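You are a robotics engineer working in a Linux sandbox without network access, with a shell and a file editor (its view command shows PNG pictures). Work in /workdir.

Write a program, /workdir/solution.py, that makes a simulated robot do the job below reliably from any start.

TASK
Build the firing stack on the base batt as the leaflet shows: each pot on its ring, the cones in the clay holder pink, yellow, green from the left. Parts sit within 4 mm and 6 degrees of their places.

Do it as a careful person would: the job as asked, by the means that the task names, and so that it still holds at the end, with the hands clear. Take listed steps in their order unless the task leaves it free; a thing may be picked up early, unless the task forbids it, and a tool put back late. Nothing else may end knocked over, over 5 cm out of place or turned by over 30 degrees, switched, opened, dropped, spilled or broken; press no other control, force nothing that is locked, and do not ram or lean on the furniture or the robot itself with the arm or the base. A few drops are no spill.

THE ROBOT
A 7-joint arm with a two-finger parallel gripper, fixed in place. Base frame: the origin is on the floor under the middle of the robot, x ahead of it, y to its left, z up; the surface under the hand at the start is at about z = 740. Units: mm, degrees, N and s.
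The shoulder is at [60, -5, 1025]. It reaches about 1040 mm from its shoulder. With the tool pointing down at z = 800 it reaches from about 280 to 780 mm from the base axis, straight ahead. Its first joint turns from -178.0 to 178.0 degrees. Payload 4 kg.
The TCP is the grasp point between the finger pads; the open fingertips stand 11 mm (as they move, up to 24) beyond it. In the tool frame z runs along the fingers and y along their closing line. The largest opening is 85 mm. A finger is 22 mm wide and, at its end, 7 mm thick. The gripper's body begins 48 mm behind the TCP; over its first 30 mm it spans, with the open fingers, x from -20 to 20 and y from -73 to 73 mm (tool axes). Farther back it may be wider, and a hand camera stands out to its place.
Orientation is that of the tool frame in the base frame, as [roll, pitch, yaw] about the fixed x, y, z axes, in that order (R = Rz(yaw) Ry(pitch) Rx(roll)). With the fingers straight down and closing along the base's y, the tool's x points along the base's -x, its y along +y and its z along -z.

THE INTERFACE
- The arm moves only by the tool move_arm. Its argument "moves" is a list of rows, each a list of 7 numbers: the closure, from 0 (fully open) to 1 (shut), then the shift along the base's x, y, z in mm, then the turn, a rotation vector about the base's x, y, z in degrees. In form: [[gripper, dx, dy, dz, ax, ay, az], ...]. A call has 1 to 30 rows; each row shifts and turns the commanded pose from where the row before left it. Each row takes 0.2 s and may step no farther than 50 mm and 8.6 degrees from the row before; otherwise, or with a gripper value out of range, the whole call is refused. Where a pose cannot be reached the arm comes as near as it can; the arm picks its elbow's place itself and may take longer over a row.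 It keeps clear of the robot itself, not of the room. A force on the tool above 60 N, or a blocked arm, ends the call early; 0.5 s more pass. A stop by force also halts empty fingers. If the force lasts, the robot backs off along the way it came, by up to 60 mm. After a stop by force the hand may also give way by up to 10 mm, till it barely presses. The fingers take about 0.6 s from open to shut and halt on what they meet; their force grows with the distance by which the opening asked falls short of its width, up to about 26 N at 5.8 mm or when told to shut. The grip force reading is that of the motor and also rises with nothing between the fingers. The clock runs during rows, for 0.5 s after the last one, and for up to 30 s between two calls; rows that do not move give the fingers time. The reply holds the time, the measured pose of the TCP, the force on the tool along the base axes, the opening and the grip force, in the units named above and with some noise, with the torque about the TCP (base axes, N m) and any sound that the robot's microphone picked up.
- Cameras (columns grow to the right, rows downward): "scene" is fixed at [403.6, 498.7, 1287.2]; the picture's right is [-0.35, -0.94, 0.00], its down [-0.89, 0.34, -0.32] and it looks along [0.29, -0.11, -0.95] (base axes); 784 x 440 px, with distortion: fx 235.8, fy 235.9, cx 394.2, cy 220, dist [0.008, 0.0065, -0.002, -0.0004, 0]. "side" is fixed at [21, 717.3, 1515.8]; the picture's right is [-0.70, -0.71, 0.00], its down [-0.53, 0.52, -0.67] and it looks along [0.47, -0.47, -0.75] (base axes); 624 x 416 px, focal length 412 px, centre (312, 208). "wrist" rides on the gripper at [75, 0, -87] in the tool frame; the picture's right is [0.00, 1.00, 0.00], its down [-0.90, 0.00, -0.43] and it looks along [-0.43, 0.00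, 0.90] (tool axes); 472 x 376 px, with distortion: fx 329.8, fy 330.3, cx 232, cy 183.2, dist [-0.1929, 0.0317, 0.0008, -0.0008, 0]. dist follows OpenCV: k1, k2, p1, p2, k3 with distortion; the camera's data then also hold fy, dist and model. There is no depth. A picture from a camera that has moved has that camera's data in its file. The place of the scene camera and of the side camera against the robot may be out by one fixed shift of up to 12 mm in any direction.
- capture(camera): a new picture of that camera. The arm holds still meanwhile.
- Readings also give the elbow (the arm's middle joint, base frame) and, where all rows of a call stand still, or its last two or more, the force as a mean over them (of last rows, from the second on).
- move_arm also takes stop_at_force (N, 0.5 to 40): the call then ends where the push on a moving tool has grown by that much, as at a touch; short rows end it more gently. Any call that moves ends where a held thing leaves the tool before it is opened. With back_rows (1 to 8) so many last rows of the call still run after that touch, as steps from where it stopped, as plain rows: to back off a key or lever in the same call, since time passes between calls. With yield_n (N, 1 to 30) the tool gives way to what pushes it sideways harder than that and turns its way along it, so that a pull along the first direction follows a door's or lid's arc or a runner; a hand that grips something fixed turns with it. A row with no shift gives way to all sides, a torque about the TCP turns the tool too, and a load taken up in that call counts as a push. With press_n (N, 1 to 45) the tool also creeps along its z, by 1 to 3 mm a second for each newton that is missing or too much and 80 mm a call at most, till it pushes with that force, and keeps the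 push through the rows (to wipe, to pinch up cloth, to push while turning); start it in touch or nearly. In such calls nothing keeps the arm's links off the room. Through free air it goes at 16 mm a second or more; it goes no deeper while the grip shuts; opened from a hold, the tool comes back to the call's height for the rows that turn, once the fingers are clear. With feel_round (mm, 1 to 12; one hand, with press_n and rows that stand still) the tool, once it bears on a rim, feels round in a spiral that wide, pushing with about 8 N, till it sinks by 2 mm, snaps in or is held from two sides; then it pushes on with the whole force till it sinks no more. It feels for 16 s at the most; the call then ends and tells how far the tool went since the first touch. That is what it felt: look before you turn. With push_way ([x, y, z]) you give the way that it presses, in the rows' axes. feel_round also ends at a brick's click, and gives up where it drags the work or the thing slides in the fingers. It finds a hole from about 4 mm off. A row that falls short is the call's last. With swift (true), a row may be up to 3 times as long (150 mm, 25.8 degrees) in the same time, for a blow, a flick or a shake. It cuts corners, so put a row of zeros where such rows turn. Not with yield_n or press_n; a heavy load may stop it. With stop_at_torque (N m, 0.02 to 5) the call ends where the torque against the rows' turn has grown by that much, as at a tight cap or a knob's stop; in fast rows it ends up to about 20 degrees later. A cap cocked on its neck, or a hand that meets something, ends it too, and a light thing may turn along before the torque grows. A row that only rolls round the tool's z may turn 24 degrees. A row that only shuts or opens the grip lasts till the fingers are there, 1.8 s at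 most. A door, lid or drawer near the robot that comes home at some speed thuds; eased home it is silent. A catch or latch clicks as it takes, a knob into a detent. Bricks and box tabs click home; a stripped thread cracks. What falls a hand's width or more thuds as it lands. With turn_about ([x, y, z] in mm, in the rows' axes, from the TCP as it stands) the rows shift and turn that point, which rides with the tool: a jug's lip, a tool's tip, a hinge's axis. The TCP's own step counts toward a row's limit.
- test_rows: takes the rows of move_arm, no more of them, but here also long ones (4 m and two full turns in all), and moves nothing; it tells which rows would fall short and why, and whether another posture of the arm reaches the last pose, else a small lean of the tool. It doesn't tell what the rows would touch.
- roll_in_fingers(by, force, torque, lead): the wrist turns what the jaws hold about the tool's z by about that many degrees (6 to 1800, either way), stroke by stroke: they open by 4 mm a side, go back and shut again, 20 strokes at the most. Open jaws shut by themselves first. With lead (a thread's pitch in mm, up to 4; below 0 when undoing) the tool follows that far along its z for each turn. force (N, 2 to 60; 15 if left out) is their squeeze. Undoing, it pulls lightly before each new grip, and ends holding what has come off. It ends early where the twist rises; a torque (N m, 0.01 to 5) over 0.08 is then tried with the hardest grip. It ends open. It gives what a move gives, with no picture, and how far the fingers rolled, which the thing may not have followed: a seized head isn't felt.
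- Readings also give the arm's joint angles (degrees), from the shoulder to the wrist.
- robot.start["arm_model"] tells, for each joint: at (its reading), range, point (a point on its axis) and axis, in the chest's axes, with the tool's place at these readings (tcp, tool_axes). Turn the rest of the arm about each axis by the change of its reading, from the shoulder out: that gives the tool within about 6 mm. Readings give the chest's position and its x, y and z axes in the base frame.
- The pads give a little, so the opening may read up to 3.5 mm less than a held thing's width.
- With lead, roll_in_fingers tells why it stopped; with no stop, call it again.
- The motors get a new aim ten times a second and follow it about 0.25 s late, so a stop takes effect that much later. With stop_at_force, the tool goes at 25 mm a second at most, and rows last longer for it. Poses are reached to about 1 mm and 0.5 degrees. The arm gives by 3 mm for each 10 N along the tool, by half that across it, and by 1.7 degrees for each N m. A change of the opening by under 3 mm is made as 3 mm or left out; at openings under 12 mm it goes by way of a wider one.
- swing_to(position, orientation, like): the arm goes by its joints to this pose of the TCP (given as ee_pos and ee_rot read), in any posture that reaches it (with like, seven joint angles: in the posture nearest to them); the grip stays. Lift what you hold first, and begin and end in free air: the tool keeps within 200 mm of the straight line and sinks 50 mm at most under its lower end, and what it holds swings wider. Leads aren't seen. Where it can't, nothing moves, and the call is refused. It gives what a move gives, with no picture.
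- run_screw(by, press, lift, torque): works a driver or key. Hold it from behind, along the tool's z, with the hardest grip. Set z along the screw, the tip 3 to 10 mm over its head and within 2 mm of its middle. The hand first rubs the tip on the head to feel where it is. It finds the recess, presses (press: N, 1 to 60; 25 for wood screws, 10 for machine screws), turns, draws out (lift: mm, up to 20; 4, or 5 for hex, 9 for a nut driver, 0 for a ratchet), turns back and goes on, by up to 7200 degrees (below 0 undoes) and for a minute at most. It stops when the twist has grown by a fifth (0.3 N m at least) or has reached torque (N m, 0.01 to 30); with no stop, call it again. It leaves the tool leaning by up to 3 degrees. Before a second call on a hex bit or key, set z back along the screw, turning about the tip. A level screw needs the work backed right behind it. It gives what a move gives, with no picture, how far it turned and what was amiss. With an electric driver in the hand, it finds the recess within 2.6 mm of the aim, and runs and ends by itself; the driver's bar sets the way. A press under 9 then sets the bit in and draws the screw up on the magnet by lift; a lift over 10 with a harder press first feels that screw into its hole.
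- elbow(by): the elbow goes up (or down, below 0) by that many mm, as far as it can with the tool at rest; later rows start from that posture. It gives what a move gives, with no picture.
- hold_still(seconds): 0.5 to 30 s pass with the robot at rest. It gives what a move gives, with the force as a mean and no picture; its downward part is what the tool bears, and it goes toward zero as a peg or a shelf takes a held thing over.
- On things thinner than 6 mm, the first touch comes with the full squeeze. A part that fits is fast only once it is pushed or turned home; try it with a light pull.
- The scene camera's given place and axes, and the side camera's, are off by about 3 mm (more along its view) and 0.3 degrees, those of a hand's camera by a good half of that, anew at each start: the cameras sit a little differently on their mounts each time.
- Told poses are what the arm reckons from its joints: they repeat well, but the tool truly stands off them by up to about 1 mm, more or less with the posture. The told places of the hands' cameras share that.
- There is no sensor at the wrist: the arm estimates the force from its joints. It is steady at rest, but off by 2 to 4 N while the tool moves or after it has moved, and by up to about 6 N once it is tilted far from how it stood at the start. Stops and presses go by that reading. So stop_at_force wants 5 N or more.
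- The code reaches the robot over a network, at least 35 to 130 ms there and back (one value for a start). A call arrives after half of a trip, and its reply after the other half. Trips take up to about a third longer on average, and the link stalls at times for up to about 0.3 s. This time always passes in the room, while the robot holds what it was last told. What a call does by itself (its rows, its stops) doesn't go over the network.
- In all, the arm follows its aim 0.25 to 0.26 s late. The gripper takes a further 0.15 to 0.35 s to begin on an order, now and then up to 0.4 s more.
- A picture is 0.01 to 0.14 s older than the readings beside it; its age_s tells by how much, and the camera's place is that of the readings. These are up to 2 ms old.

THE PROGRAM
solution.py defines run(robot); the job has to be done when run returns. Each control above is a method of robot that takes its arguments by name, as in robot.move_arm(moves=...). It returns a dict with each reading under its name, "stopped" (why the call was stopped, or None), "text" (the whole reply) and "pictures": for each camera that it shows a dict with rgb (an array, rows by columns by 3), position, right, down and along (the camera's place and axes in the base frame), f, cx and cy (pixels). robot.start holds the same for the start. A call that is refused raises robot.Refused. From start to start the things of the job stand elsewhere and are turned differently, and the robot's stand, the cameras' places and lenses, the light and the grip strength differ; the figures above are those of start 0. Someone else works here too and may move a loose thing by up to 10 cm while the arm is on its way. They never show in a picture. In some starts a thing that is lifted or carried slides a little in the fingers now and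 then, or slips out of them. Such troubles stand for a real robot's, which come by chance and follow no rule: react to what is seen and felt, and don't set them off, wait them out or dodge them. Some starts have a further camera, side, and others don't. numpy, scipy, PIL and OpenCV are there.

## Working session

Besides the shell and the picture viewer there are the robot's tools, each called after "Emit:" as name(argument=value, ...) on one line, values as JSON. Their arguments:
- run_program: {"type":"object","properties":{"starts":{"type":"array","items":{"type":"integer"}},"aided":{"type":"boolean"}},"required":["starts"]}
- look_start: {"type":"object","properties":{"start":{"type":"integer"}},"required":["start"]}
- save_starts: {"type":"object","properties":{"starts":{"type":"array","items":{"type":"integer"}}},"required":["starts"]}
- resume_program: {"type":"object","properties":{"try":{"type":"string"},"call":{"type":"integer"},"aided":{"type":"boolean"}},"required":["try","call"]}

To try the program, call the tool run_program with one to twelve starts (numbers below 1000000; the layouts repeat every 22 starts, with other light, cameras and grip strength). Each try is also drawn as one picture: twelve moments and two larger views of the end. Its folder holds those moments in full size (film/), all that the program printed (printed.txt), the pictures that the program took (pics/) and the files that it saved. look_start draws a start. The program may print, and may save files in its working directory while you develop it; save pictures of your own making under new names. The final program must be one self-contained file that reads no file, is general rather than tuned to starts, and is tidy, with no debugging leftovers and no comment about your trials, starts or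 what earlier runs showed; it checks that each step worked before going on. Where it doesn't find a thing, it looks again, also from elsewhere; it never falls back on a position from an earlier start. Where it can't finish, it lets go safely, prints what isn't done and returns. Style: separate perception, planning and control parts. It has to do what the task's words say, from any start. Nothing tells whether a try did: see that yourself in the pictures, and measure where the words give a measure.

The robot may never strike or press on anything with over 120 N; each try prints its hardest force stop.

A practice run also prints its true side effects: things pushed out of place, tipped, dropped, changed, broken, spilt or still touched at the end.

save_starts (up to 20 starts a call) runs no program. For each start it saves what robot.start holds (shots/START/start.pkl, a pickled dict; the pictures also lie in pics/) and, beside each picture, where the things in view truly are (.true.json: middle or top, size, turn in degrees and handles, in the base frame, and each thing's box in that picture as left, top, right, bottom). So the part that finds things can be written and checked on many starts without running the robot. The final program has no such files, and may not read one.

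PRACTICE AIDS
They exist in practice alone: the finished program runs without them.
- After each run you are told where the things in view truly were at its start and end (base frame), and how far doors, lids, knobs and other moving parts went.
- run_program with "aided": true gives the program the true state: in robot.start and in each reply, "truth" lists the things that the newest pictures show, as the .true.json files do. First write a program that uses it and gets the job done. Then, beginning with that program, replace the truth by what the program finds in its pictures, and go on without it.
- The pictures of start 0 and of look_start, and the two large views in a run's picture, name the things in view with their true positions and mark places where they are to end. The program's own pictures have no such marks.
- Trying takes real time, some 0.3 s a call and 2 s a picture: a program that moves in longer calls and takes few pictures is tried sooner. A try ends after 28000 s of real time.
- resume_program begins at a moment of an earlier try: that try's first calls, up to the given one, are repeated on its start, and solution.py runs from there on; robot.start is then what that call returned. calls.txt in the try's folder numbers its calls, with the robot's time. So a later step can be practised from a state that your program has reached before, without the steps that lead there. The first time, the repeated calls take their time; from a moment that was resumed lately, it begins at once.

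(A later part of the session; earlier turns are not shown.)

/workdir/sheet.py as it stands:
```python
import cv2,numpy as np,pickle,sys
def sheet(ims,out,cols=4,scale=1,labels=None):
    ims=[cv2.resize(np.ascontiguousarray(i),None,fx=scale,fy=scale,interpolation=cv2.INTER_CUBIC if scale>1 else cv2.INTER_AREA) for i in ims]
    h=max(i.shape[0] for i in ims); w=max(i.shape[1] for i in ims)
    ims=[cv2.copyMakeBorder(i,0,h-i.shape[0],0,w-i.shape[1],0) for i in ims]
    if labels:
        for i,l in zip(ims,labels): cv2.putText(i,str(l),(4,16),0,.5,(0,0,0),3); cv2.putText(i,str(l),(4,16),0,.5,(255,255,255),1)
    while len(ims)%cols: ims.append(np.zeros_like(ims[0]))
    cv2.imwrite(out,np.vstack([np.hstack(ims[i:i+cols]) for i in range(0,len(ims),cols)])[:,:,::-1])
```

```bash
cd /workdir && cat src/e_planner.py src/f_arm.py
```

```text
# ======================================================================================
# Planning: grasps, routes and viewpoints
# ======================================================================================

APPROACH = 65.0       # how far before a grasp the hand stops to look
LIFT = 28.0           # how far a part goes straight up or down over its place
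RELEASE_PLAY = 9.0    # by how much the fingers open to let go
DRAG = 35.0           # how far a part is slid away from what hems it in
LEANS = (0, 12, 22, 32, 42)
SIDE_LEANS = (45, 38, 52, 60, 75, 90, 110, 122, 135)
LEDGES = [(-100, 10, 16, -90), (100, 10, 16, 90), (-50, 75, 16, 180), (50, 75, 16, 180),
          (-100, 50, 16, -90), (100, 50, 16, 90)]


def hand_points(opening):
    return np.vstack([*finger_links(round(opening)), HAND_BODY])


def pad_points(opening):
    return np.vstack(finger_links(round(opening))[:2])


def backed(tool, distance):
    return shifted(tool, -distance * tool[:3, 2])


def grip_on(kind, height, yaw, lean, roll=0.0):
    """The tool in the part's frame, with the pads across its axis and their lowest corners at `height`."""
    bite = min(12.0, (kind.shape.height - height) / 2)
    tool = tool_pose((0, 0, 0), yaw, lean) @ pose(turn=(roll, 0, 0))
    tool = backed(tool, finger_reach(kind.grip_width) - bite)
    return shifted(tool, (height - apply(tool, pad_points(kind.grip_width))[:, 2].min()) * UP)


def standing_grips(kind):
    ways = itertools.product(enumerate(kind.grip_heights), kind.grip_yaws, LEANS, kind.grip_rolls)
    for (rank, height), yaw, lean, roll in ways:
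        yield 0.8 * rank + (lean / 25) ** 2 + (roll / 5) ** 2, grip_on(kind, height, yaw, lean, roll), kind.grip_width


def side_grips(part):
    """Grips across a round part that lies, with the fingertips just off the ground or just under its axis."""
    kind = part.kind
    levels = part.surface[:, 2].min() + 2.5, part.middle[2] - 7
    ways = itertools.product(enumerate((0.55, 0.4, 0.7)), enumerate(levels), SIDE_LEANS, (1, -1))
    for (rank, share), (shallow, level), lean, side in ways:
        grip = tool_pose((0, 0, share * kind.shape.height), 90 * side, lean * side)
        tool = part.pose @ grip
        lack = max(level - apply(tool, pad_points(kind.grip_width))[:, 2].min(), 0)
        yield 0.4 * rank + 2 * shallow + abs(lean - 45) / 30, backed(grip, lack / max(-tool[2, 2], 0.1)), kind.grip_width


def end_grips(kind, depth):
    """Grips on both ends of a part that lies, with the fingertips this far under its axis."""
    length = kind.shape.height
    for side, lean in itertools.product((1, -1), (0, 20, -20, 40, -40)):
        from_above = tool_pose((0, -depth, length / 2), 90, 90) @ pose(turn=(0, 0, 90 * side))
        corner = pose((11 * np.sign(lean), 0, -finger_reach(length)))
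        yield 3 + (lean / 25) ** 2, from_above @ pose(turn=(0, lean, 0)) @ corner, length


def tip_grips(kind):
    """Grips on a lying cone's tip. Pads slide off its slopes, so the tip has to jut out over a ledge."""
    for side, lean in itertools.product((1, -1), SIDE_LEANS):
        yield abs(lean - 45) / 30, grip_on(kind, kind.shape.height / 2 + 4, 90 * side, lean * side), 13.0


def grips_on(part):
    """The grips on a part that come from above, as (cost of the style, grip, width), plainest first."""
    kind = part.kind
    if not part.fallen:
        grips = standing_grips(kind)
    elif kind in CONES:
        grips = [*tip_grips(kind), *end_grips(kind, 0.3)]
    else:
        grips = [*side_grips(part), *(end_grips(kind, 9) if kind in (VASE, SHORT_PROP) else ())]
    return sorted((entry for entry in grips if (part.pose @ entry[1])[2, 2] < -0.4), key=lambda entry: entry[0])


@dataclass
class Grasp:
    grip: np.ndarray  # the tool's pose in the part's frame
    width: float      # of the part between the pads; 0 if the shut fingers only bear on it
    opening: float    # of the fingers on their way in
    goal: np.ndarray  # where the part is set down
    cost: float
    stopover: bool = False


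class Planner:
    def __init__(self, kinematics, scene):
        self.arm, self.scene = kinematics, scene
        self.failed = []  # poses of the tool that did not work out

    def clearance(self, points, ignored=(), horizon=30.0):
        """The least distance from these points to any part."""
        least, low, high = horizon, points.min(0), points.max(0)
        for part in self.scene.parts:
            shape = part.kind.shape
            if part in ignored or np.linalg.norm(part.middle - np.clip(part.middle, low, high)) > shape.bound + least:
                continue
            local = apply(inverse(part.pose), points)
            local = local[((local > shape.box[0] - least) & (local < shape.box[1] + least)).all(1)]
            if len(local):
                least = min(least, shape.gap(local).min())
        return least

    def hand_cost(self, part, place, grip, opening, rise):
        """Zero where the hand easily comes, sees and goes; infinite where it cannot reach or would touch."""
        tool, shape = place @ grip, part.kind.shape
        strain = max(self.arm.strain(at) for at in (tool, shifted(tool, rise * UP), backed(tool, APPROACH)))
        hand = apply(tool, hand_points(opening))
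        if strain == np.inf or hand[:, 2].min() < self.scene.table + 0.4:
            return np.inf
        way = np.vstack([hand - tool[:3, 2] * back for back in (0, 12, 30, APPROACH)])
        room = min(self.clearance(way, (part,)), 4 * (hand[:, 2].min() - self.scene.table) + 1.5)
        if room < 1.5 or shape.gap(apply(inverse(place), way)).min() < 0.8:
            return np.inf
        middle = apply(place, shape.middle)
        sights = np.vstack([np.linspace(apply(backed(tool, back), CAMERA_MOUNT[:3, 3]), middle, 30)[:-3]
                            for back in (0, APPROACH)])
        blind = self.clearance(sights, (part,), 5) < 2
        failures = sum(np.linalg.norm(tool[:3, 3] - other[:3, 3]) < 15
                       and np.linalg.norm(turn_of(tool @ inverse(other))) < 20 for other in self.failed)
        return strain + (max(12 - room, 0) / 5) ** 2 + self.overhang(hand, middle, shape) + 3 * blind + 4 * failures

    def overhang(self, hand, middle, shape):
        """A cost for reaching out beyond a far part, where the leaflet leans."""
        outward = (middle - self.arm.shoulder) * (1, 1, 0)
        beyond = ((hand - middle) @ unit(outward) - 0.58 * (hand[:, 2] - self.scene.table)).max() - shape.radius
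        return (max(beyond - 10, 0) / 15) ** 2 if np.linalg.norm(outward) > 600 else 0.0

    def grasp(self, part, start, goals):
        """The best grasp by which the part can be both taken at `start` and set down at one of the goals, or None."""
        best, places = Grasp(None, 0, 0, None, np.inf), {}
        for style, grip, width in grips_on(Part(part.kind, start)):
            if style >= best.cost:
                break
            openings = [min(width + play, FULL_OPENING) for play in ((10,) if part.kind is SHELF else (22, 11))]
            pick, opening = min((self.hand_cost(part, start, grip, opening, LIFT) + 0.7 * rank, opening)
                                for rank, opening in enumerate(openings))
            spin = self.arm.polar(start @ grip)[3]
            for goal in goals if style + pick < best.cost else ():
                key = tuple((goal @ grip).round(2).flat)
                if key not in places:
                    places[key] = (self.hand_cost(part, goal, grip, width + RELEASE_PLAY, 2 * LIFT),
                                   self.arm.polar(goal @ grip)[3])
                place, final_spin = places[key]
                cost = style + pick + place + abs(spin - final_spin) / 400 + abs(spin - 180) / 600
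                if cost < best.cost:
                    best = Grasp(grip, width, opening, goal, cost)
        return best if best.cost < np.inf else None

    def rests_on_table(self, part, attitude):
        """For a few free spots of the table, nearest first, the poses of a part in this attitude."""
        spots = [np.append(spot, self.scene.table) for spot in self.scene.bare_spots
                 if 420 < np.linalg.norm(spot - self.arm.shoulder[:2]) < 700]
        chosen = []
        for spot in sorted(spots, key=lambda spot: np.linalg.norm(spot - part.middle)):
            apart = len(chosen) < 5 and all(np.linalg.norm(spot - other) > 70 for other in chosen)
            if apart and self.clearance(np.linspace(spot, spot + 30 * UP, 5), (part,), 60) >= 60:
                chosen.append(spot)
        return [[upright(*spot, yaw) @ attitude for yaw in range(0, 360, 15)] for spot in chosen]

    def rests_on_ledges(self, part):
        """For each free stretch of the batt's rim, the pose in which a lying part's tip juts out over it."""
        rests = [batt.pose @ upright(*ledge) @ part.kind.resting(part.kind.tips[0])
                 for batt in self.scene.parts if batt.kind is BATT for ledge in LEDGES]
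        return [[rest] for rest in rests if self.scene.has_room(Part(part.kind, rest))]

    def rests_on_stands(self):
        """For each empty stand, the pose of a shelf on it."""
        rests = [shifted(stand.pose, SHELF.raised * UP) for stand in self.scene.parts if stand.kind is STAND]
        return [[rest] for rest in rests if self.scene.has_room(Part(SHELF, rest))]

    def stopover(self, part, places, goals):
        """The best grasp that sets the part aside at one of the places, from where it can go on to one of the goals."""
        options = []
        for rests in filter(lambda rests: self.grasp(part, part.pose, rests), places):
            alike = not part.kind.period and tilt_of(rests[0]) < 1
            following = [self.grasp(part, rest, goals or [rest]) for rest in rests[:1 if alike else None]]
            costs = np.resize([grasp.cost if grasp else np.inf for grasp in following], len(rests))
            grasp = self.grasp(part, part.pose, [rest for rest, cost in zip(rests, costs) if cost < costs.min() + 1.5])
            if grasp:
                options.append(replace(grasp, cost=grasp.cost + costs.min(), stopover=True))
                if options[-1].cost < 12:
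                    break
        return min(options, key=lambda option: option.cost, default=None)

    def turning_move(self, part):
        """The grasp that lays a fallen part down where it can be stood up. One on its head is tried from all sides."""
        kind, on_head = part.kind, tilt_of(part.pose) > 150
        lying = kind.resting(kind.tips[0] if on_head else tilt_of(part.pose))
        places = self.rests_on_ledges(part) if kind in CONES else self.rests_on_table(part, lying)
        standing = [rest for rests in self.rests_on_table(part, np.eye(4))[:2] for rest in rests[::2]]
        for twin in kind.twins(part.pose)[::3] if on_head else [part.pose]:
            part.pose = twin
            grasp = self.stopover(part, places, standing)
            if grasp:
                return grasp
        return None

    def dragging_move(self, part):
        """Where the shut fingers bear on a lying part, to slide it toward bare table and away from its neighbours."""
        points = part.surface
        crown = points[points[:, 2] > points[:, 2].max() - 2].mean(0)
        below = [part] + [other for other in self.scene.parts if other.middle[2] < points[:, 2].min()]
        ways = sorted(self.scene.bare_spots - crown[:2], key=np.linalg.norm)[:40]
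        shift = max((DRAG * unit(np.append(way, 0)) for way in ways), default=np.zeros(3),
                    key=lambda shift: sum(self.clearance(points + k * shift, below) for k in (0.2, 0.5, 1)))
        if self.clearance(points + shift, below) < self.clearance(points, below) + 8:
            return None
        goal, options = shifted(part.pose, shift), []
        for yaw, lean in itertools.product(range(0, 360, 15), LEANS[:3]):
            grip = inverse(part.pose) @ backed(tool_pose(crown, yaw, lean), finger_reach(0) + 4)
            cost = sum(self.hand_cost(part, place, grip, 0, LIFT) for place in (part.pose, goal)) + lean / 5
            options.append(Grasp(grip, 0, 0, goal, cost, stopover=True))
        return min((option for option in options if option.cost < np.inf), key=lambda option: option.cost, default=None)

    def next_move(self, part, goal):
        """The grasp that brings a part to its goal; failing that, or with no goal, one that moves it aside."""
        goals = [] if goal is None else part.kind.twins(goal)
        grasp = self.grasp(part, part.pose, goals) if goals and not part.fallen else None
        if not grasp:
            places = self.rests_on_stands() if part.kind is SHELF else self.rests_on_table(part, np.eye(4))
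            grasp = self.stopover(part, places, goals)
        if not grasp and part.fallen:
            grasp = self.turning_move(part) or self.dragging_move(part)
        return grasp

    def route(self, start, end, spin, opening, load=None):
        """Legs that lead up, round the shoulder and down, over all that stands in between."""
        body = hand_points(opening)[::3]
        if load:
            body = np.vstack([body, apply(inverse(start), load.surface[::2])])

        def room(poses):
            clouds = [apply(tool, body) for tool in poses]
            return min(min(self.clearance(cloud, (load,), 22), cloud[:, 2].min() - self.scene.table) for cloud in clouds)

        needed, best = min(room([start, end]), 21) - 1, (-np.inf, None)
        needed_across = needed if np.linalg.norm(start[:2, 3] - end[:2, 3]) < 25 else 20
        swing = self.arm.swing(start, end, spin)
        for height in np.arange(min(start[2, 3], end[2, 3]), self.scene.table + 380, 20):
            raised = [self.arm.drawn_in(shifted(tool, max(height - tool[2, 3], 0) * UP)) for tool in swing]
            legs = [[self.arm.drawn_in(between(start, raised[0], k)) for k in (0.25, 0.5, 0.75, 1)], raised[1:],
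                    [self.arm.drawn_in(between(raised[-1], end, k)) for k in (0.25, 0.5, 0.75)] + [end]]
            slack = min(room(legs[0] + legs[2]) - needed, room(legs[1]) - needed_across)
            best = max(best, (slack, legs), key=lambda entry: entry[0])
            if slack >= 0:
                break
        return best[1] or [[start], swing[1:]]

    def viewpoint(self, target, distance, spin, tilt=0.0):
        """A pose from which the camera has the target in the free part of its picture."""
        azimuth = self.arm.polar(tool_pose(target, 0))[0]
        sight = CAMERA_MOUNT[:3, 3] + distance * unit(np.array([-0.3, 0, 1]))
        options = []
        for lean in (0, 10, 20, 30, 40, 50, -10, -20):
            tool = self.arm.from_polar(azimuth, 0, 0, spin, 0, -lean) @ pose(turn=(0, -tilt, 0))
            tool[:3, 3] = target - tool[:3, :3] @ sight
            while self.clearance(apply(tool, hand_points(FULL_OPENING))) < 25:
                tool = shifted(tool, 10 * UP)
            options.append((self.arm.strain(tool) + abs(lean) / 40, tool))
        return self.arm.drawn_in(min(options, key=lambda option: option[0])[1])
# ======================================================================================
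# Control: moving the arm
# ======================================================================================

def paced(path, step, turn):
    """Poses along a path, one for each row, that start and end gently."""
    legs = [max(np.linalg.norm(b[:3, 3] - a[:3, 3]) / step, np.linalg.norm(turn_of(b @ inverse(a))) / turn, 1e-6)
            for a, b in zip(path, path[1:])]
    marks = np.concatenate([[0], np.cumsum(legs)])
    if marks[-1] < 1e-3:
        return []
    count = int(np.ceil(marks[-1] + min(marks[-1], 1.5)))
    speeds = np.minimum(np.minimum(np.arange(count), np.arange(count)[::-1]) + 1, 2.5) / 2.5
    while marks[-1] > speeds.sum():
        speeds = np.insert(speeds, len(speeds) // 2, 1.0)
    places = np.interp(np.cumsum(speeds) / speeds.sum() * marks[-1], marks, np.arange(len(path)))
    legs = np.minimum(places.astype(int), len(path) - 2)
    return [between(path[leg], path[leg + 1], place - leg) for leg, place in zip(legs, places)]


class Arm:
    """Turns poses into rows, and keeps track of the commanded pose that rows start from."""

    def __init__(self, robot):
        self.robot = robot
        self.reading = robot.start
        self.aim = self.tool
        self.opening = FULL_OPENING

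    @property
    def tool(self):
        turn = Rotation.from_euler("xyz", self.reading["ee_rot"], degrees=True)
        return pose(self.reading["ee_pos"], turn.as_rotvec(degrees=True))

    @property
    def width(self):
        return self.reading["width"]

    @property
    def lost_hold(self):
        return self.width < 4 or "left the tool" in (self.reading["stopped"] or "")

    @property
    def spin(self):
        return self.reading["joint angles"][6] + 180

    @property
    def bent_back(self):
        return self.reading["joint angles"][5] < -5

    def send(self, poses, **options):
        """Runs one row for each pose. Returns whether the arm got through them."""
        for first in range(0, len(poses), 30):
            rows, closure = [], float(np.clip(1 - self.opening / FULL_OPENING, 0, 1))
            for target in poses[first:first + 30]:
                step = [*(target[:3, 3] - self.aim[:3, 3]), *turn_of(target @ inverse(self.aim))]
                rows.append([closure] + [round(float(value), 3) for value in step])
                self.aim = target
            self.reading = self.robot.move_arm(moves=rows, **options)
            if self.reading["stopped"] or "out of reach" in self.reading["text"]:
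                self.aim = self.tool
                return False
        self.aim = between(self.aim, self.tool, 0.3)
        return True

    def follow(self, *legs, step=45.0, **options):
        """Goes along each leg, a list of poses, slowing at its end."""
        poses = [self.aim]
        for leg in legs:
            poses += paced([poses[-1], *leg], step, 8.2)
        return self.send(poses[1:] + poses[-1:], **options)

    def swing_to(self, tool, like):
        """Goes to a pose by the joints, in the posture that is nearest to these joint angles."""
        turn = Rotation.from_matrix(tool[:3, :3]).as_euler("xyz", degrees=True)
        with contextlib.suppress(self.robot.Refused):
            self.reading = self.robot.swing_to(position=tool[:3, 3].tolist(), orientation=turn.tolist(),
                                               like=[float(angle) for angle in like])
        self.aim = self.tool

    def set_opening(self, opening):
        self.opening = opening
        self.send([self.aim])

    def picture(self):
        return self.robot.capture(camera="wrist")["pictures"]["wrist"]
```

```bash
cd /workdir && cat src/g_builder.py
```

```text
# ======================================================================================
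# Control: looking round
# ======================================================================================

SWEEP_RADII, SWEEP_HEIGHT, SWEEP_STEP = (540.0, 600.0, 470.0), 350.0, 22.0
REACH = 900.0  # from the shoulder


class Setback(Exception):
    """A try at a step failed; the step may be tried again."""


class Scout:
    """Moves the hand about, and keeps the scene up to date with its camera."""

    def __init__(self, robot):
        self.arm = Arm(robot)
        self.kinematics = Kinematics(robot.start)
        self.scene = Scene()
        self.planner = Planner(self.kinematics, self.scene)
        self.sweep_radii = itertools.cycle(SWEEP_RADII)
        self.middle = None

    def travel(self, tool, opening, load=None):
        """Goes to a pose over whatever stands in between. Returns whether the arm got there."""
        arm = self.arm
        for _ in range(2):
            if arm.bent_back:
                self.unbend()
            legs = self.planner.route(arm.aim, tool, arm.spin, max(opening, arm.width), load)
            if opening > max(arm.opening, arm.width) + 3:
                arm.follow(legs.pop(0))
            arm.opening = opening
            if arm.follow(*legs):
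                return True
            if arm.reading["stopped"]:
                break
        return False

    def unbend(self):
        """Brings the arm back to its usual posture, high over the table."""
        arm, height = self.arm, self.scene.table + 380
        arm.follow([shifted(arm.aim, (height - arm.aim[2, 3]) * UP)])
        azimuth = self.kinematics.polar(arm.tool)[0]
        arm.swing_to(self.kinematics.from_polar(azimuth, 500, height, 180), like=(azimuth, 20, 0, 70, 0, 90, 0))

    def look(self):
        return View(self.arm.picture(), self.arm.tool, self.arm.width, self.scene.eye)

    def look_at(self, target, distance, spins, tilt=0.0):
        """Views of a place from several sides."""
        views = []
        for spin in sorted(spins, reverse=self.arm.spin > 180):
            self.travel(self.planner.viewpoint(target, distance, spin, tilt), FULL_OPENING)
            views.append(self.look())
        return views

    def sweep(self):
        """Views of the whole table: the hand swings along it, there and back, looking ahead."""
        from_polar, table, radius = self.kinematics.from_polar, self.scene.table, next(self.sweep_radii)
        azimuth = home = self.kinematics.polar(self.arm.tool if self.middle is None else tool_pose(self.middle, 0))[0]
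        way, views = (1 if self.arm.spin < 180 else -1), []
        for turns in range(3):
            while turns < 2 or (home - azimuth) * way > SWEEP_STEP / 2:
                self.travel(from_polar(azimuth, radius, table + SWEEP_HEIGHT, 180 - 90 * way), FULL_OPENING)
                views.append(self.look())
                if self.middle is None:
                    self.scene.learn_table(views[-1])
                ahead = np.array([from_polar(azimuth + way * angle, far, table, 0)[:3, 3]
                                  for angle in (14, 18, 22, 26) for far in range(400, 800, 25)])
                following = azimuth + way * SWEEP_STEP
                if views[-1].table_share(ahead) < 0.25 or abs(following - home) > 135 or abs(following) > 160:
                    break
                azimuth = following
            way = -way
        return views

    def find_batt(self):
        """Returns the batt and the views of the table in which it was found."""
        self.scene.learn_table(self.look())
        for _ in SWEEP_RADII:
            views = self.sweep()
            for plate in self.scene.plates(views):
                close = self.look_at(plate.middle, 240, (85, 180, 275))
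                batt = self.scene.adopt_batt(plate, close + best_views(views, plate))
                if batt:
                    return batt, views + close
        raise Setback("the batt was not found")

    def survey(self):
        """Finds the batt, on which the camera is calibrated, and all other parts. Returns the batt."""
        scene = self.scene
        batt, views = self.find_batt()
        self.middle = batt.middle
        colours = scene.colour_map(views, self.middle)
        scene.bare_spots = colours.bare_spots(45)
        scene.discover(scene.lacking(), colours)
        if scene.lacking():
            scene.discover(scene.lacking(), scene.colour_map(self.sweep(), self.middle))
        return batt

    def verify(self, kind, guesses):
        """Takes a close look at the first few poses that a lost part may have. Returns the best support and pose."""
        scene, best = self.scene, (0.0, None)
        for guess in [guess for guess in guesses if self.kinematics.polar(guess)[1] < REACH][:3]:
            part = Part(kind, guess)
            scene.parts.append(part)
            views = self.look_at(part.middle, 190 + kind.shape.bound, (120, 240))
            scene.forget(part)
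            best = max(best, (scene.examine(part, views), part.pose), key=lambda fit: fit[0])
            if best[0] > CERTAIN:
                break
        return best

    def find_again(self, part, goal=None):
        """Looks for a part at its goal, round where it was last known, then all over. Returns whether it was found."""
        scene, kind = self.scene, part.kind
        scene.forget(part)
        spot = np.append(part.pose[:2, 3], scene.table)
        near_goal = goal is not None and agrees(kind, part.pose, goal, 10, 20, height=50)
        support, found = self.verify(kind, [goal] if near_goal else [])
        if support < CERTAIN:
            guesses = scene.search(part, scene.colour_map(self.look_at(spot, 370, (110, 180, 250)), spot, 280))
            support, found = max((support, found), self.verify(kind, guesses), key=lambda fit: fit[0])
        if support < CONFIRMED:
            support, found = self.verify(kind, scene.search(part, scene.colour_map(self.sweep(), self.middle)))
        if support > CONFIRMED:
            part.pose = found
            scene.parts.append(part)
        return support > CONFIRMED


# ======================================================================================
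# Control: handling one part
# ======================================================================================

TOUCH = 6.0  # N
NUDGES = [(0, 0), (0, 0), (0.9, 0), (-0.9, 0), (0, 0.9), (0, -0.9)]


class Handler:
    """Takes parts and sets them down, and knows what the fingers hold."""

    def __init__(self, scout):
        self.scout, self.arm, self.scene, self.planner = scout, scout.arm, scout.scene, scout.planner
        self.load, self.grip, self.taken_from = None, None, None

    def approach(self, part, goal, neighbours):
        """Brings the open hand before the part, where it has just been seen. Returns the grasp, if there is one."""
        scout, scene = self.scout, self.scene
        for _ in range(5):
            if part not in scene.parts and not scout.find_again(part, goal):
                raise Setback(f"the {part.kind.name} was not found")
            grasp, expected = self.planner.next_move(part, goal), part.pose
            if grasp is None:
                return None
            if not scout.travel(backed(expected @ grasp.grip, APPROACH), grasp.opening):
                self.planner.failed.append(expected @ grasp.grip)
                continue
            view = scout.look()
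            turns = range(-50, 61, 10) if part.kind in CONES and not part.fallen else (-3, 0, 3)
            if scene.track(part, [view], RESTING, 7, turns) < CONFIRMED or not scene.has_colour(part, [view]):
                self.planner.failed.append(expected @ grasp.grip)
                scene.forget(part)
                continue
            gone = [other for other in neighbours if other in scene.parts and scene.is_gone(other, view)]
            neighbours = [other for other in neighbours if other not in gone]
            for other in gone:
                scout.find_again(other)
            if not gone and agrees(part.kind, part.pose, expected, 4, 6):
                return grasp
        raise Setback(f"the {part.kind.name} does not stay in place")

    def give_up(self, part, grasp, reason):
        """Backs off from a part that is not as it was taken to be; it has to be looked for again."""
        self.scene.forget(part)
        self.let_go(grasp.opening)
        raise Setback(reason)

    def take(self, part, grasp):
        """Reaches for the part, looks whether it is still there, grips it and lifts it."""
        arm, scene, expected = self.arm, self.scene, part.pose
        tool = expected @ grasp.grip
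        if not arm.follow([backed(tool, APPROACH - 15)], [tool], step=8, stop_at_force=TOUCH + 2):
            self.planner.failed.append(tool)
            if np.linalg.norm(arm.tool[:3, 3] - tool[:3, 3]) > 2:
                self.give_up(part, grasp, f"the hand met something on its way to the {part.kind.name}")
        view = self.scout.look()
        gone = traces_of(part, [view], scene.parts) and scene.track(part, [view], RESTING, 4) < GONE
        if gone or not agrees(part.kind, part.pose, expected, 4, 12):
            self.give_up(part, grasp, f"the {part.kind.name} has moved")
        arm.set_opening(0)
        if abs(arm.width - grasp.width + 1) > (8 if part.fallen else 4.5):
            self.planner.failed.append(tool)
            self.give_up(part, grasp, f"the fingers missed the {part.kind.name}")
        scene.track(part, [self.scout.look()], GRIPPED, 3)
        self.load, self.grip, self.taken_from = part, inverse(part.pose) @ arm.tool, part.pose
        arm.follow([shifted(arm.aim, LIFT * UP)], step=14)
        self.check_load()

    def check_load(self):
        """Moves the load's model along with the hand, and notices if the fingers are empty."""
        part = self.load
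        part.pose = self.arm.tool @ inverse(self.grip)
        if self.arm.lost_hold:
            self.scene.forget(part)
            self.let_go(0)
            raise Setback(f"the {part.kind.name} slipped out of the fingers")

    def let_go(self, opening):
        arm, self.load = self.arm, None
        arm.set_opening(opening)
        arm.follow([backed(arm.aim, APPROACH)], step=20)

    def carry(self, place, height):
        """Brings the load this high over a place."""
        arrived = self.scout.travel(shifted(place, height * UP) @ self.grip, 0, self.load)
        self.check_load()
        if not arrived:
            self.planner.failed.append(place @ self.grip)
            raise Setback(f"the arm did not get the {self.load.kind.name} to its place")

    def sight(self):
        """Measures how the load sits in the fingers. Returns the view."""
        self.check_load()
        view, load = self.scout.look(), self.load
        support, held = self.scene.track(load, [view], IN_HAND), load.pose
        if support < 0.5:
            slid = self.scene.track(load, [view], SLID, 14, range(-24, 25, 6), view.tool[:3, [2, 0]].T)
            if slid < support + 0.08:
                load.pose = held
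        self.grip = inverse(load.pose) @ view.tool
        return view

    def tool_over(self, place, height):
        """The tool's pose that holds the load this high over a place."""
        return shifted(self.load.kind.nearest_twin(place, self.load.pose), height * UP) @ self.grip

    def seat(self, locate, entry):
        """Lowers the load on the place that `locate` finds in a view. Returns whether it went home."""
        arm, place = self.arm, locate(self.sight())
        for nudge in NUDGES:
            for _ in range(3):
                arm.follow([self.tool_over(place, entry + 4)], step=10)
                place = locate(self.sight())
                if np.linalg.norm((self.tool_over(place, entry + 4) - arm.tool)[:3, 3]) < 1.5:
                    break
            over, under = (shifted(self.tool_over(place, height), (*nudge, 0)) for height in (entry + 2, -6))
            arm.follow([over], [under], step=2, stop_at_force=TOUCH)
            place = locate(self.sight())
            if agrees(self.load.kind, self.load.pose, place, 2.2, 4, height=max(entry / 2, 3)):
                return True
            arm.follow([shifted(arm.aim, 5 * UP)])
        return False

    def release(self):
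        """Lets go of the load and backs off. Returns a view of it."""
        self.let_go(self.arm.width + RELEASE_PLAY)
        return self.scout.look()

    def set_aside(self, place):
        """Sets the load down where nothing has to fit."""
        arm, part = self.arm, self.load
        self.carry(place, LIFT)
        self.sight()
        arm.follow([self.tool_over(place, 16)], step=10)
        arm.follow([self.tool_over(place, -12)], step=2, stop_at_force=TOUCH)
        self.check_load()
        self.scene.track(part, [self.release()], SET_DOWN, 4)

    def drag(self, part, grasp):
        """Bears on a part with the shut fingers and slides it along."""
        arm, tool = self.arm, part.pose @ grasp.grip
        arm.follow([backed(tool, 10)], step=10)
        arm.follow([backed(tool, -10)], step=2, stop_at_force=TOUCH)
        arm.follow([shifted(arm.aim, (grasp.goal - part.pose)[:3, 3])], step=4, press_n=TOUCH + 2)
        arm.aim, part.pose = arm.tool, grasp.goal
        self.scene.forget(part)
        self.let_go(0)

    def move_aside(self, part, grasp):
        if grasp.width:
            self.take(part, grasp)
            self.set_aside(grasp.goal)
        else:
            self.drag(part, grasp)

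    def put_back(self):
        """Frees the hand: the load goes back where it came from, or else down where it is."""
        try:
            if self.load:
                self.set_aside(self.taken_from)
        except Setback:
            if self.load:
                drop = self.load.surface[:, 2].min() - self.scene.table + 10
                self.arm.follow([shifted(self.arm.aim, -drop * UP)], step=4, stop_at_force=TOUCH)
                self.scene.forget(self.load)
                self.release()


# ======================================================================================
# Control: building the stack
# ======================================================================================

TRIES_PER_STEP, SETBACKS_IN_ALL = 7, 20


class Builder:
    """Works through the leaflet's steps, and goes back to any part that does not sit right."""

    def __init__(self, robot):
        self.scout = Scout(robot)
        self.handler, self.scene = Handler(self.scout), self.scout.scene
        self.parts = {}   # the part that each step uses, by the step's name
        self.done = set()
        self.tries = collections.Counter()

    @property
    def open_steps(self):
        return [step for step in STEPS if step.name not in self.done]

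    @property
    def exposed_steps(self):
        """The finished steps whose parts no shelf covers, latest first."""
        finished = [step for step in reversed(STEPS) if step.name in self.done]
        return list(itertools.takewhile(lambda step: step.kind is not SHELF, finished)) or finished[:1]

    @property
    def stack(self):
        return [self.parts["batt"]] + [self.parts[step.name] for step in STEPS if step.name in self.done]

    def part_for(self, step):
        if step.name not in self.parts:
            spare = [part for part in self.scene.parts if part.kind is step.kind and part not in self.parts.values()]
            self.parts[step.name] = spare[0] if spare else Part(step.kind, self.parts["batt"].pose)
        return self.parts[step.name]

    def place_of(self, step):
        """Where a step's part belongs: between its place on the batt and that on its own base."""
        batt, base = self.parts["batt"].pose, self.parts[step.base]
        on_batt = batt @ pose(step.on_batt)
        on_base = base.kind.nearest_twin(base.pose, batt) @ pose(step.place)
        return between(on_batt, on_base, step.follow)

    def locate(self, step, view):
        """The step's place, after the stack has been measured in this view."""
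        if not self.scene.track_together(self.stack, [view]):
            raise Setback("the stack is not where it was")
        base = self.parts[step.base]
        if base.kind is not BATT and self.scene.plain_views(base, [view]) or step.follow == 1:
            self.scene.track(base, [view], SETTLED, 2)
        return self.place_of(step)

    def sits_right(self, step, slack=0.0):
        """Whether a step's part is well inside the tolerance; the margin narrows with each try."""
        shift = min(step.leeway + 0.4 * (self.tries[step] - 1) + slack, 3.4)
        turn = 8 if step.kind in CONES else 4.5  # a cone's turn is hard to see, and is set by its socket
        return agrees(step.kind, self.parts[step.name].pose, self.place_of(step), shift, turn, height=3.5)

    def resting_on(self, step):
        return [later for later in STEPS if later.base == step.name and later.name in self.done]

    def reopen(self, step):
        for later in self.resting_on(step):
            self.reopen(later)
        self.done.discard(step.name)

    def loose_parts(self, apart_from=None):
        fixed = [apart_from, *self.stack]
        return [part for part in self.scene.parts if part not in fixed and part.kind is not STAND]

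    def strays(self):
        """The loose parts on or over the batt that are in the next step's way: a shelf alone, or else all, top down."""
        step, frame = self.open_steps[0], inverse(self.parts["batt"].pose)
        wanted = self.part_for(step)
        loose = self.loose_parts(wanted if step.kind is not SHELF or self.sits_right(step, slack=2) else None)
        over = [part for part in loose
                if (np.abs(apply(frame @ part.pose, part.kind.shape.core)) < BATT_SHAPE.box[1])[:, :2].all(1).any()]
        over.sort(key=lambda part: -part.surface[:, 2].max())
        return [part for part in over if part.kind is SHELF][:1] or over

    def put_aside(self, part):
        """Moves a part to a free spot. Returns whether there was a grasp for that."""
        grasp = self.handler.approach(part, None, self.loose_parts(part))
        if grasp:
            self.done -= {name for name in self.done if self.parts[name] is part}
            self.handler.move_aside(part, grasp)
        return grasp is not None

    def make_room(self, part):
        """Puts aside the nearest neighbour of a part that the hand cannot get at. Returns whether there was one."""
        topmost = [self.parts[step.name] for step in self.exposed_steps if not self.resting_on(step)]
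        gaps = {other: other.gap(part.surface).min() for other in self.loose_parts(part) + topmost}
        near = [other for other in sorted(gaps, key=gaps.get) if gaps[other] < 70 and other.kind is not SHELF]
        return any(map(self.put_aside, near))

    def find_lost(self):
        """Looks for the parts that went missing, latest first; those that sit right count as done again."""
        lost = [step for step in STEPS if step.name in self.parts and self.parts[step.name] not in self.scene.parts]
        found = [step for step in reversed(lost) if self.scout.find_again(self.parts[step.name], self.place_of(step))]
        for step in reversed(found):
            if step.kind is not SHELF and step.base in {"batt", *self.done} and self.sits_right(step, slack=0.5):
                self.done.add(step.name)

    def clear_batt(self):
        """Finds what went astray and takes it off the stack."""
        for _ in range(6):
            self.find_lost()
            strays = self.strays()
            if not strays:
                return
            moved_off = [stray for stray in strays if self.put_aside(stray)]
            if not moved_off and not self.make_room(strays[0]):
                self.scene.forget(strays[0])
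                raise Setback(f"the {strays[0].kind.name} cannot be taken off the stack")
            if strays[0].kind is SHELF:
                self.inspect()

    def build(self, step):
        """Brings a step's part to its place, by way of the bare table where one grasp cannot do it."""
        handler, part = self.handler, self.part_for(step)
        for _ in range(5):
            grasp = handler.approach(part, self.place_of(step), self.loose_parts(part))
            if not grasp:
                self.make_room(part)
                self.scene.forget(part)
                raise Setback(f"no grasp suits the {part.kind.name}")
            if self.sits_right(step, slack=-0.5):
                return
            if not grasp.stopover:
                break
            handler.move_aside(part, grasp)
        else:
            raise Setback(f"the {part.kind.name} does not come to lie within reach")
        handler.take(part, grasp)
        handler.carry(grasp.goal, step.entry + LIFT)
        if not handler.seat(functools.partial(self.locate, step), step.entry):
            self.scout.planner.failed.append(grasp.goal @ grasp.grip)
            raise Setback(f"the {step.name} does not go home")
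        view = handler.release()
        self.locate(step, view)
        if self.scene.track(part, [view], SET_DOWN, 3) < CONFIRMED or not self.sits_right(step):
            raise Setback(f"the {step.name} does not sit right")

    def find_stack(self):
        """Finds the batt anew, and moves the models of all that stands on it along."""
        batt, *carried = self.stack
        before = batt.pose
        self.scene.parts = [part for part in self.scene.parts if part not in carried]
        if not self.scout.find_again(batt, before):
            self.scene.parts.append(batt)
        for part in carried:
            part.pose = batt.pose @ inverse(before) @ part.pose
        self.scene.parts += carried

    def measure_stack(self):
        """Looks at the stack from both sides and follows it, also where it has been moved. Returns the views."""
        for _ in range(2):
            heights = [part.middle[2] for part in self.stack]
            middle = np.append(self.parts["batt"].middle[:2], (min(heights) + max(heights)) / 2)
            views = self.scout.look_at(middle, 290, (105, 255), tilt=20)
            if self.scene.track_together(self.stack, views) or self.scene.track_together(self.stack[:1], views):
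                break
            self.find_stack()
        for part in self.stack:
            self.scene.track(part, views, SETTLED)
        return views

    def inspect(self):
        """Reopens the steps of uncovered parts that are out of place, or that the views do not bear out."""
        views, doubted, shaken = self.measure_stack(), [], set()
        for step in self.exposed_steps:
            part = self.parts[step.name]
            plain = self.scene.plain_views(part, views)
            trusted = self.scene.track(part, plain, SET_DOWN, 3) > CLEAR if plain else step.name not in shaken
            if not trusted and not self.resting_on(step):
                doubted.append(part)
            if part in doubted or not self.sits_right(step, slack=2):
                print(f"Inspection: the {step.name} is {'in doubt' if part in doubted else 'out of place'}.")
                self.reopen(step)
                shaken.add(step.base)
        for part in doubted:
            self.scene.forget(part)

    def advance(self):
        """Does the first open step, and inspects the stack before and after a shelf covers it."""
        self.clear_batt()
        step = self.open_steps[0]
        self.tries[step] += 1
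        self.build(step)
        self.done.add(step.name)
        if SHELF in [following.kind for following in [step] + self.open_steps[:1]]:
            self.inspect()

    def run(self):
        self.parts["batt"], setbacks = self.scout.survey(), 0
        while self.open_steps and self.tries[self.open_steps[0]] < TRIES_PER_STEP and setbacks < SETBACKS_IN_ALL:
            try:
                self.advance()
            except Setback as setback:
                print(f"Setback: {setback}.")
                setbacks += 1
                self.handler.put_back()
                self.find_lost()
                self.inspect()


def run(robot):
    builder = Builder(robot)
    try:
        builder.run()
    except Setback as setback:
        print(setback)
    missing = ", ".join(step.name for step in builder.open_steps)
    print(f"Not done: {missing}." if missing else "The stack is built.")
```

```bash
cd /workdir && cat devtail.py | head -120; cat lab.py; cat t17.py; cat ev4.sh; cat faults4.py
```

```text
# ---------------- development logging (not part of the final program)
import pickle as _pk, sys as _sys, traceback as _tb, time as _time
_LOG = dict(views=[], tracks=[], moves=[], notes=[]); _B = []
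_print = print
def _arm(): return _B[0].scout.arm
def _note(*a):
    _LOG['notes'].append(f"{_arm().reading['t']:6.1f} v{len(_LOG['views'])-1:<3d} " + ' '.join(map(str, a)))
def print(*a):
    _note('##', *a); _print(f"[{_arm().reading['t']:.0f}s]", *a)
def _f(a, n=1): return '(' + ' '.join(f'{x:.{n}f}' for x in np.ravel(a)) + ')'
_vi = View.__init__
def _vinit(self, picture, tool, opening, eye):
    _vi(self, picture, tool, opening, eye); self.index = len(_LOG['views'])
    _LOG['views'].append(dict(picture=picture, tool=tool, opening=opening, eye=(eye.mount, eye.zoom, eye.table_warmth), truth=_arm().reading.get('truth'), by=_sys._getframe(2).f_code.co_name,
                              parts=[(p.kind.name, p.pose) for p in _B[0].scene.parts], t=_arm().reading['t']))
View.__init__ = _vinit
_tr = Scene.track
def _track(self, part, views, spreads, *a, **k):
    p0 = part.pose; s = _tr(self, part, views, spreads, *a, **k); D = part.pose @ inverse(p0); by = _sys._getframe(1).f_code.co_name
    _LOG['tracks'].append(dict(view=views[0].index, kind=part.kind.name, before=p0, after=part.pose, support=s, by=by, spreads=spreads))
    if by not in ('measure_stack', 'is_gone') or by == 'is_gone' and s < CONFIRMED:
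        _note('  track', by, part.kind.name, 'ok' if s > CONFIRMED else 'LOST', f's{s:.2f} d', _f(part.pose[:3, 3] - p0[:3, 3]), _f(turn_of(D)))
    return s
Scene.track = _track
_rf = refine
def refine(group, *a, **k):
    s = _rf(group, *a, **k); _LOG['last'] = s; return s
_tt = Scene.track_together
def _ttrack(self, group, views):
    p0 = group[0].pose; _LOG['last'] = -1; ok = _tt(self, group, views); p = group[0].pose
    _note('  stack', 'ok' if ok else 'LOST', f"s{_LOG['last']:.2f} d", _f(p[:3, 3] - p0[:3, 3]), _f(turn_of(p @ inverse(p0)))); return ok
Scene.track_together = _ttrack
_sd = Arm.send
def _send(self, poses, **o):
    ok = _sd(self, poses, **o); r = self.reading
    _LOG['moves'].append(dict(target=poses[-1], tool=self.tool, ok=ok, reading={k: v for k, v in r.items() if k not in ('pictures', 'truth')}, options=o, n=len(poses)))
    heard = [l for l in r['text'].split('\n') if 'sound' in l or 'heard' in l]
    if not ok or heard: _note('  move', 'ok' if ok else 'STOP', str(r['stopped'])[:48], 'left', _f(poses[-1][:3, 3] - self.tool[:3, 3]), 'F', _f(r['ft_force']), 'w', r['width'], heard or '', *(('q', _f(r['joint angles'], 0)) if not r['stopped'] else ()))
    return ok
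Arm.send = _send
def _wrap(cls, name, show):
    f = getattr(cls, name)
    def g(self, *a, **k):
        t = _time.process_time(); r = f(self, *a, **k); _note(name, show(self, r, *a), f'[{_time.process_time() - t:.0f}s cpu]' if _time.process_time() - t > 6 else ''); return r
    setattr(cls, name, g)
def _err(b, step):
    p = b.parts[step.name].pose; e = inverse(step.kind.nearest_twin(b.place_of(step), p)) @ p; return step.name + ' ' + _f(e[:3, 3]) + _f(turn_of(e))
_wrap(Scout, 'survey', lambda b, r: f"{len(b.scene.parts)} table {b.scene.table:.1f} zoom {b.scene.eye.zoom:.4f} lacking {[k.name for k in b.scene.lacking()]} spots {len(b.scene.bare_spots)}")
_wrap(Handler, 'take', lambda b, r, part, g: f"{part.kind.name} w {b.arm.width} cost {g.cost:.1f} lean {180 - tilt_of(g.grip):.0f} polar {_f(b.scout.kinematics.polar(b.arm.tool)[:4], 0)} q {_f(b.arm.reading['joint angles'], 0)}" + ' STOPOVER' * g.stopover)
_wrap(Handler, 'drag', lambda b, r, part, g: f"{part.kind.name} {_f(g.goal[:3, 3])} F {_f(b.arm.reading['ft_force'])}")
_wrap(Handler, 'seat', lambda b, r, *a: f"{r}")
_wrap(Handler, 'set_aside', lambda b, r, p: f"{_f(p[:3, 3], 0)} tilt {tilt_of(p):.0f}")
_wrap(Scout, 'verify', lambda b, r, kind, g: f"{kind.name} s{r[0]:.2f} " + (f"{_f(r[1][:3, 3])} tilt {tilt_of(r[1]):.0f} yaw {yaw_of(r[1]):.0f}" if r[1] is not None else ''))
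_wrap(Scene, 'examine', lambda b, r, part, v: f"{part.kind.name} s{r:.2f} {_f(part.middle)} tilt {tilt_of(part.pose):.0f}")
_wrap(Builder, 'make_room', lambda b, r, part: part.kind.name)
_wrap(Builder, 'build', lambda b, r, step: f"{_err(b, step)}")
_wrap(Builder, 'inspect', lambda b, r: f"open {len(b.open_steps)} " + ' '.join(_err(b, s) for s in b.exposed_steps))
_wrap(Scout, 'find_again', lambda b, r, part, *a: f"{r} {part.kind.name} {_f(part.pose[:3, 3])} tilt {tilt_of(part.pose):.0f}")
_wrap(Scene, 'search', lambda b, r, lost, c: f"{lost.kind.name} {[(_f(p[:3, 3], 0), round(tilt_of(p))) for p in r[:3]]}")
_wrap(Planner, 'stopover', lambda b, r, part, att, on: f"{part.kind.name} {r and (round(r.cost, 1), _f(r.goal[:3, 3], 0))}")
_wrap(Scout, 'unbend', lambda b, r: _f(b.arm.reading['joint angles'], 0))
_wrap(Builder, 'put_aside', lambda b, r, part: f'{r} {part.kind.name}')
_bi = Builder.__init__
def _binit(self, robot): _bi(self, robot); _B[:] = [self]
Builder.__init__ = _binit
_run = run
def run(robot):
    try:
        _run(robot)
    except Exception:
        _print(_tb.format_exc()[-900:]); _note(_tb.format_exc()); raise
    finally:
        _LOG['start'] = {k: v for k, v in robot.start.items() if k != 'pictures'}; _LOG['placed'] = {n: p.pose for n, p in _B[0].parts.items()}; _LOG['spots'] = _B[0].scene.bare_spots
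        _pk.dump(_LOG, open('log.pkl', 'wb')); open('notes.txt', 'w').write('\n'.join(_LOG['notes']) + '\n')
import glob,pickle,time,sys
from sheet import sheet
for f in sorted(glob.glob('/workdir/src/*.py')): exec(compile(open(f).read(),f,'exec'))
np.set_printoptions(suppress=True,precision=2,linewidth=200)
SURVEYS={int(d.split('start')[1]):d for d in glob.glob('/workdir/runs/007_*')+glob.glob('/workdir/runs/009_*')}
def eepose(r): return pose(r['ee_pos'],Rotation.from_euler('xyz',r['ee_rot'],degrees=True).as_rotvec(degrees=True))
def load(s,mount=None):
    D=pickle.load(open(SURVEYS[s]+'/log.pkl','rb')); mount=mount or Eye(CAMERA_MOUNT)
    V=[(t,View(p,eepose(r),r['width'],mount)) for t,p,r in D['log']]
    S=Scene(); S.eye=mount; S.learn_table([v for t,v in V[:2]])
    return [v for t,v in V if t[0]=='survey'],[v for t,v in V if t[0]=='batt'],D['truth'],D['start']
def u8(v): return np.clip(v.rgb,0,255).astype(np.uint8)
from scipy.spatial import cKDTree
def kinds(): return {k.name:k for k in LOOSE_THINGS+[BATT,STAND]}
def runlog(d):
    L=pickle.load(open(f'/workdir/runs/{d}/log.pkl','rb')); return L
def getview(L,i):
    e=L['views'][i]; v=View(e['picture'],e['tool'],e['opening'],Eye(*e['eye'])); v.index=i; return v
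def parts_of(lst): K=kinds(); return [Part(K[n],p) for n,p in lst]
def overlay(v,parts,others=(),scale=3,crop=None,margin=15,dots=True):
    trs=[Trace(v,p,[o for o in others if o is not p]) for p in parts]; trs=[t.match(2) for t in trs if len(t)>0]
    if crop is None and trs:
        px=np.vstack([t.pixels for t in trs]); lo=np.maximum(px.min(0)-margin,0).astype(int); hi=np.minimum(px.max(0)+margin,PICTURE_SIZE).astype(int)
    elif crop is None or crop=='all': lo,hi=np.zeros(2,int),np.array(PICTURE_SIZE)
    else: lo,hi=np.array(crop[:2]),np.array(crop[2:])
    im=cv2.resize(u8(v)[lo[1]:hi[1],lo[0]:hi[0]],None,fx=scale,fy=scale,interpolation=cv2.INTER_CUBIC)
    for t in trs if dots else []:
        for p,w,q in zip(t.pixels,t.weights,t.targets):
            c=((p-lo+.5)*scale-.5)*16; cv2.circle(im,(int(c[0]),int(c[1])),int(max(12,scale*7)),(0,255,0) if w>.3 and np.linalg.norm(p-q)<.8 else (255,0,255),-1,cv2.LINE_AA,4)
    return im
def shapefit(make,items,P,reaches=(4,3,2,2,1.5),pose_sig=None):
    """make(dict)->Shape; items: list of (view,group,pose,others); each group gets x,y(,z) offsets"""
    groups=sorted({g for v,g,T,o in items}); P=dict(P)
    for g in groups:
        for a,s in zip('xyz',pose_sig or (3,3,.4)): P[f'_{a}{g}']=(0,s)
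    names=list(P); x0=np.array([P[k][0] for k in names],float); sig=np.array([P[k][1] for k in names],float); x=x0.copy()
    def place(x):
        d=dict(zip(names,x)); sh=make(d); return sh,[shifted(T,[d['_'+a+str(g)] for a in 'xyz']) for v,g,T,o in items]
    key=lambda S:np.c_[S[:,:3],S[:,3:6]*5,S[:,6:12]*2]
    def alls(sh,eye): return np.vstack([sh.fixed]+[l.limbs(eye) for l in sh.solids])
    for reach in reaches:
        sh,Ts=place(x); K=Kind('x',sh,(0,0),(0,0)); trs=[]
        for (v,g,T0,o),T in zip(items,Ts):
            t=Trace(v,Part(K,T),o)
            if len(t)<8: trs.append(None); continue
            t.match(reach); A=alls(sh,apply(inverse(T),v.camera[:3,3])); t.S=A[cKDTree(A[:,:3]).query(t.points)[1]]; trs.append(t)
        def res(x):
            sh,Ts=place(x); out=[]
            for t,T in zip(trs,Ts):
                if t is None: continue
                A=alls(sh,apply(inverse(T),t.view.camera[:3,3])); j=cKDTree(key(A)).query(key(t.S))[1]; p=A[j,:3]; p=p+A[j,3:6]*((t.S[:,:3]-p)*A[j,3:6]).sum(1)[:,None]
                out.append(((t.view.project(apply(T,p))-t.targets)*t.normals).sum(1))
            return np.concatenate(out)
        r0=res(x); J=np.stack([(res(x+np.eye(len(x))[i]*.03)-r0)/.03 for i in range(len(x))],1); w0=np.concatenate([t.weights for t in trs if t]); d=np.zeros(len(x))
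        for it in range(6):
            r=r0+J@d; c=reach*(1 if it==0 else .4); w=w0/(1+(r/c)**2)**2; A=J.T@(J*w[:,None])+np.diag(1/sig**2); d=-np.linalg.solve(A,J.T@(w*r0)+(x-x0)/sig**2)
        x=x+d
    r=r0+J@d; sd=np.sqrt(np.diag(np.linalg.inv(A)))
    print('rms',round(np.sqrt((w*r*r).sum()/w.sum()),3),'sup',round(np.mean(w0*np.exp(-r*r)),2),' '.join(f'{k}={a:.2f}({b:.2f})' for k,a,b in zip(names,x,sd) if k[0]!='_' or k[1]=='z'))
    return place(x)
from lab import *
def setup(d,i):
    L=runlog(d); S=Scene(); S.parts=parts_of(L['views'][i]['parts']); S.table=S.parts[0].pose[2,3]; S.bare_spots=L['spots']; S.eye=Eye(*L['views'][i]['eye'])
    K=Kinematics(L['start']); return L,S,K,Planner(K,S)
def why(P,part,place,grip,opening,rise):
    tool=place@grip; st=[P.arm.strain(at) for at in (tool, shifted(tool, rise * UP), backed(tool, APPROACH))]
    hand=apply(tool,hand_points(opening)); way=np.vstack([hand - tool[:3, 2] * back for back in (0, 12, 30, APPROACH)])
    return f"strain {np.round(st,1)} post {np.round(P.arm.posture(tool))} spin {P.arm.polar(tool)[3]:.0f} low {hand[:,2].min()-P.scene.table:.1f} room {P.clearance(way,(part,)):.1f} self {part.kind.shape.gap(apply(inverse(place), way)).min():.1f}"
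if __name__=='__main__':
    L,S,K,P=setup('017_start23',20)
    h=Part(HOLDER,upright(179,-708,740,-169)); S.parts=[p for p in S.parts if p.kind is not HOLDER]+[h]
    print([(p.kind.name,p.pose[:2,3].round(),round(yaw_of(p.pose))) for p in S.parts if np.linalg.norm(p.middle-h.middle)<170])
    for style,g in grips_on(h,S.table): print(round(style,1),why(P,h,h.pose,g,43,LIFT))
    ims=[u8(getview(L,i)) for i in (24,25)]
    cv2.imwrite('v/a.png',np.hstack(ims)[...,::-1])
#!/bin/bash
for d in /workdir/runs/$1_*; do echo == $d; grep "##\|DROP\|search\|find_again\|stopover\|set_aside (\|STOPOVER\|stack LOST\|seat False" $d/notes.txt | cut -c1-${2:-150}; done

# ---------------- development only: deliberate drops at a random moment of a carry
_ca = Handler.carry
_RNG = {}
def _carry(self, place, height):
    arm, part, b = self.arm, self.load, _B[0]
    if not _RNG:
        _RNG['r'] = r = np.random.default_rng(int(abs(b.parts['batt'].pose[0, 3]) * 100) + _SEED)
        _RNG['todo'] = set(_DROPS(r))
    name = [n for n, p in b.parts.items() if p is part]
    if name and name[0] in _RNG['todo'] and np.linalg.norm(place[:2, 3] - b.parts['batt'].pose[:2, 3]) < 110:
        _RNG['todo'].remove(name[0]); r = _RNG['r']
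        poses = [arm.aim]
        for leg in self.planner.route(arm.aim, shifted(place, height * UP) @ self.grip, arm.spin, arm.width, part):
            poses += paced([poses[-1], *leg], 45, 8.2)
        poses = (poses + poses[-1:] * 3)[:31]; k = int(r.integers(0, len(poses) - 4)); rows = []
        for i, t in enumerate(poses[1:k + 5]):
            rows.append([1.0 if i < k else float(np.clip(1 - (arm.width + 12) / 85, 0, 1))] + [float(v) for v in (*(t[:3, 3] - arm.aim[:3, 3]), *turn_of(t @ inverse(arm.aim)))]); arm.aim = t
        arm.reading = arm.robot.move_arm(moves=rows); arm.aim = arm.tool; arm.opening = min(arm.width, 85)
        _note('DROP', name[0], f'row {k}/{len(poses) - 4} z {poses[k + 2][2, 3]:.0f} to go {np.linalg.norm(poses[k + 2][:2, 3] - poses[-1][:2, 3]):.0f}')
        part.pose = arm.tool @ inverse(self.grip)
        arm.follow([shifted(arm.aim, 50 * UP)]); arm.set_opening(0)
        self.scene.forget(part); self.let_go(0)
        raise Setback(f"the {part.kind.name} was dropped")
    _ca(self, place, height)
Handler.carry = _carry
_SEED = 0
_DROPS = lambda r: r.choice([s.name for s in STEPS], 5, replace=False)
TRIES_PER_STEP, SETBACKS_IN_ALL = 4, 9
```

```bash
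cd /workdir && for s in 3308 3310 3311; do echo == $s; cat runs/034_start$s/printed.txt | cut -c1-200 | head -50; done; grep -l -i "drag" runs/03*/notes.txt
```

```text
== 3308
[85s] Setback: the cone holder was dropped.
[146s] Setback: the pink cone was dropped.
[191s] Setback: the fingers missed the pink cone.
[439s] Setback: the yellow cone was dropped.
[705s] Setback: the tall prop was dropped.
[970s] Setback: the shelf was dropped.
[1024s] Setback: no grasp suits the shelf.
[1078s] Setback: no grasp suits the shelf.
[1132s] Setback: no grasp suits the shelf.
[1186s] Not done: top shelf.
== 3310
[105s] Setback: the pink cone was dropped.
[236s] Setback: the jar was dropped.
[399s] Setback: the tall prop was dropped.
[541s] Setback: the cup was dropped.
[626s] Setback: the bowl was dropped.
[1090s] Setback: the bowl was not found.
[1621s] Setback: the bowl was not found.
[2165s] Setback: the bowl was not found.
[2381s] Not done: bowl, left short prop, right short prop, back short prop, top shelf.
== 3311
[106s] Setback: the pink cone was dropped.
[245s] Setback: no grasp suits the pink cone.
[390s] Setback: the green cone was dropped.
[420s] Setback: no grasp suits the green cone.
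[450s] Setback: no grasp suits the green cone.
[479s] Setback: no grasp suits the green cone.
[509s] Not done: green cone, jar, vase, lid, left tall prop, right tall prop, back tall prop, lower shelf, dish, cup, bowl, left short prop, right short prop, back short prop, top shelf.
runs/034_start3308/notes.txt
runs/034_start3311/notes.txt
```

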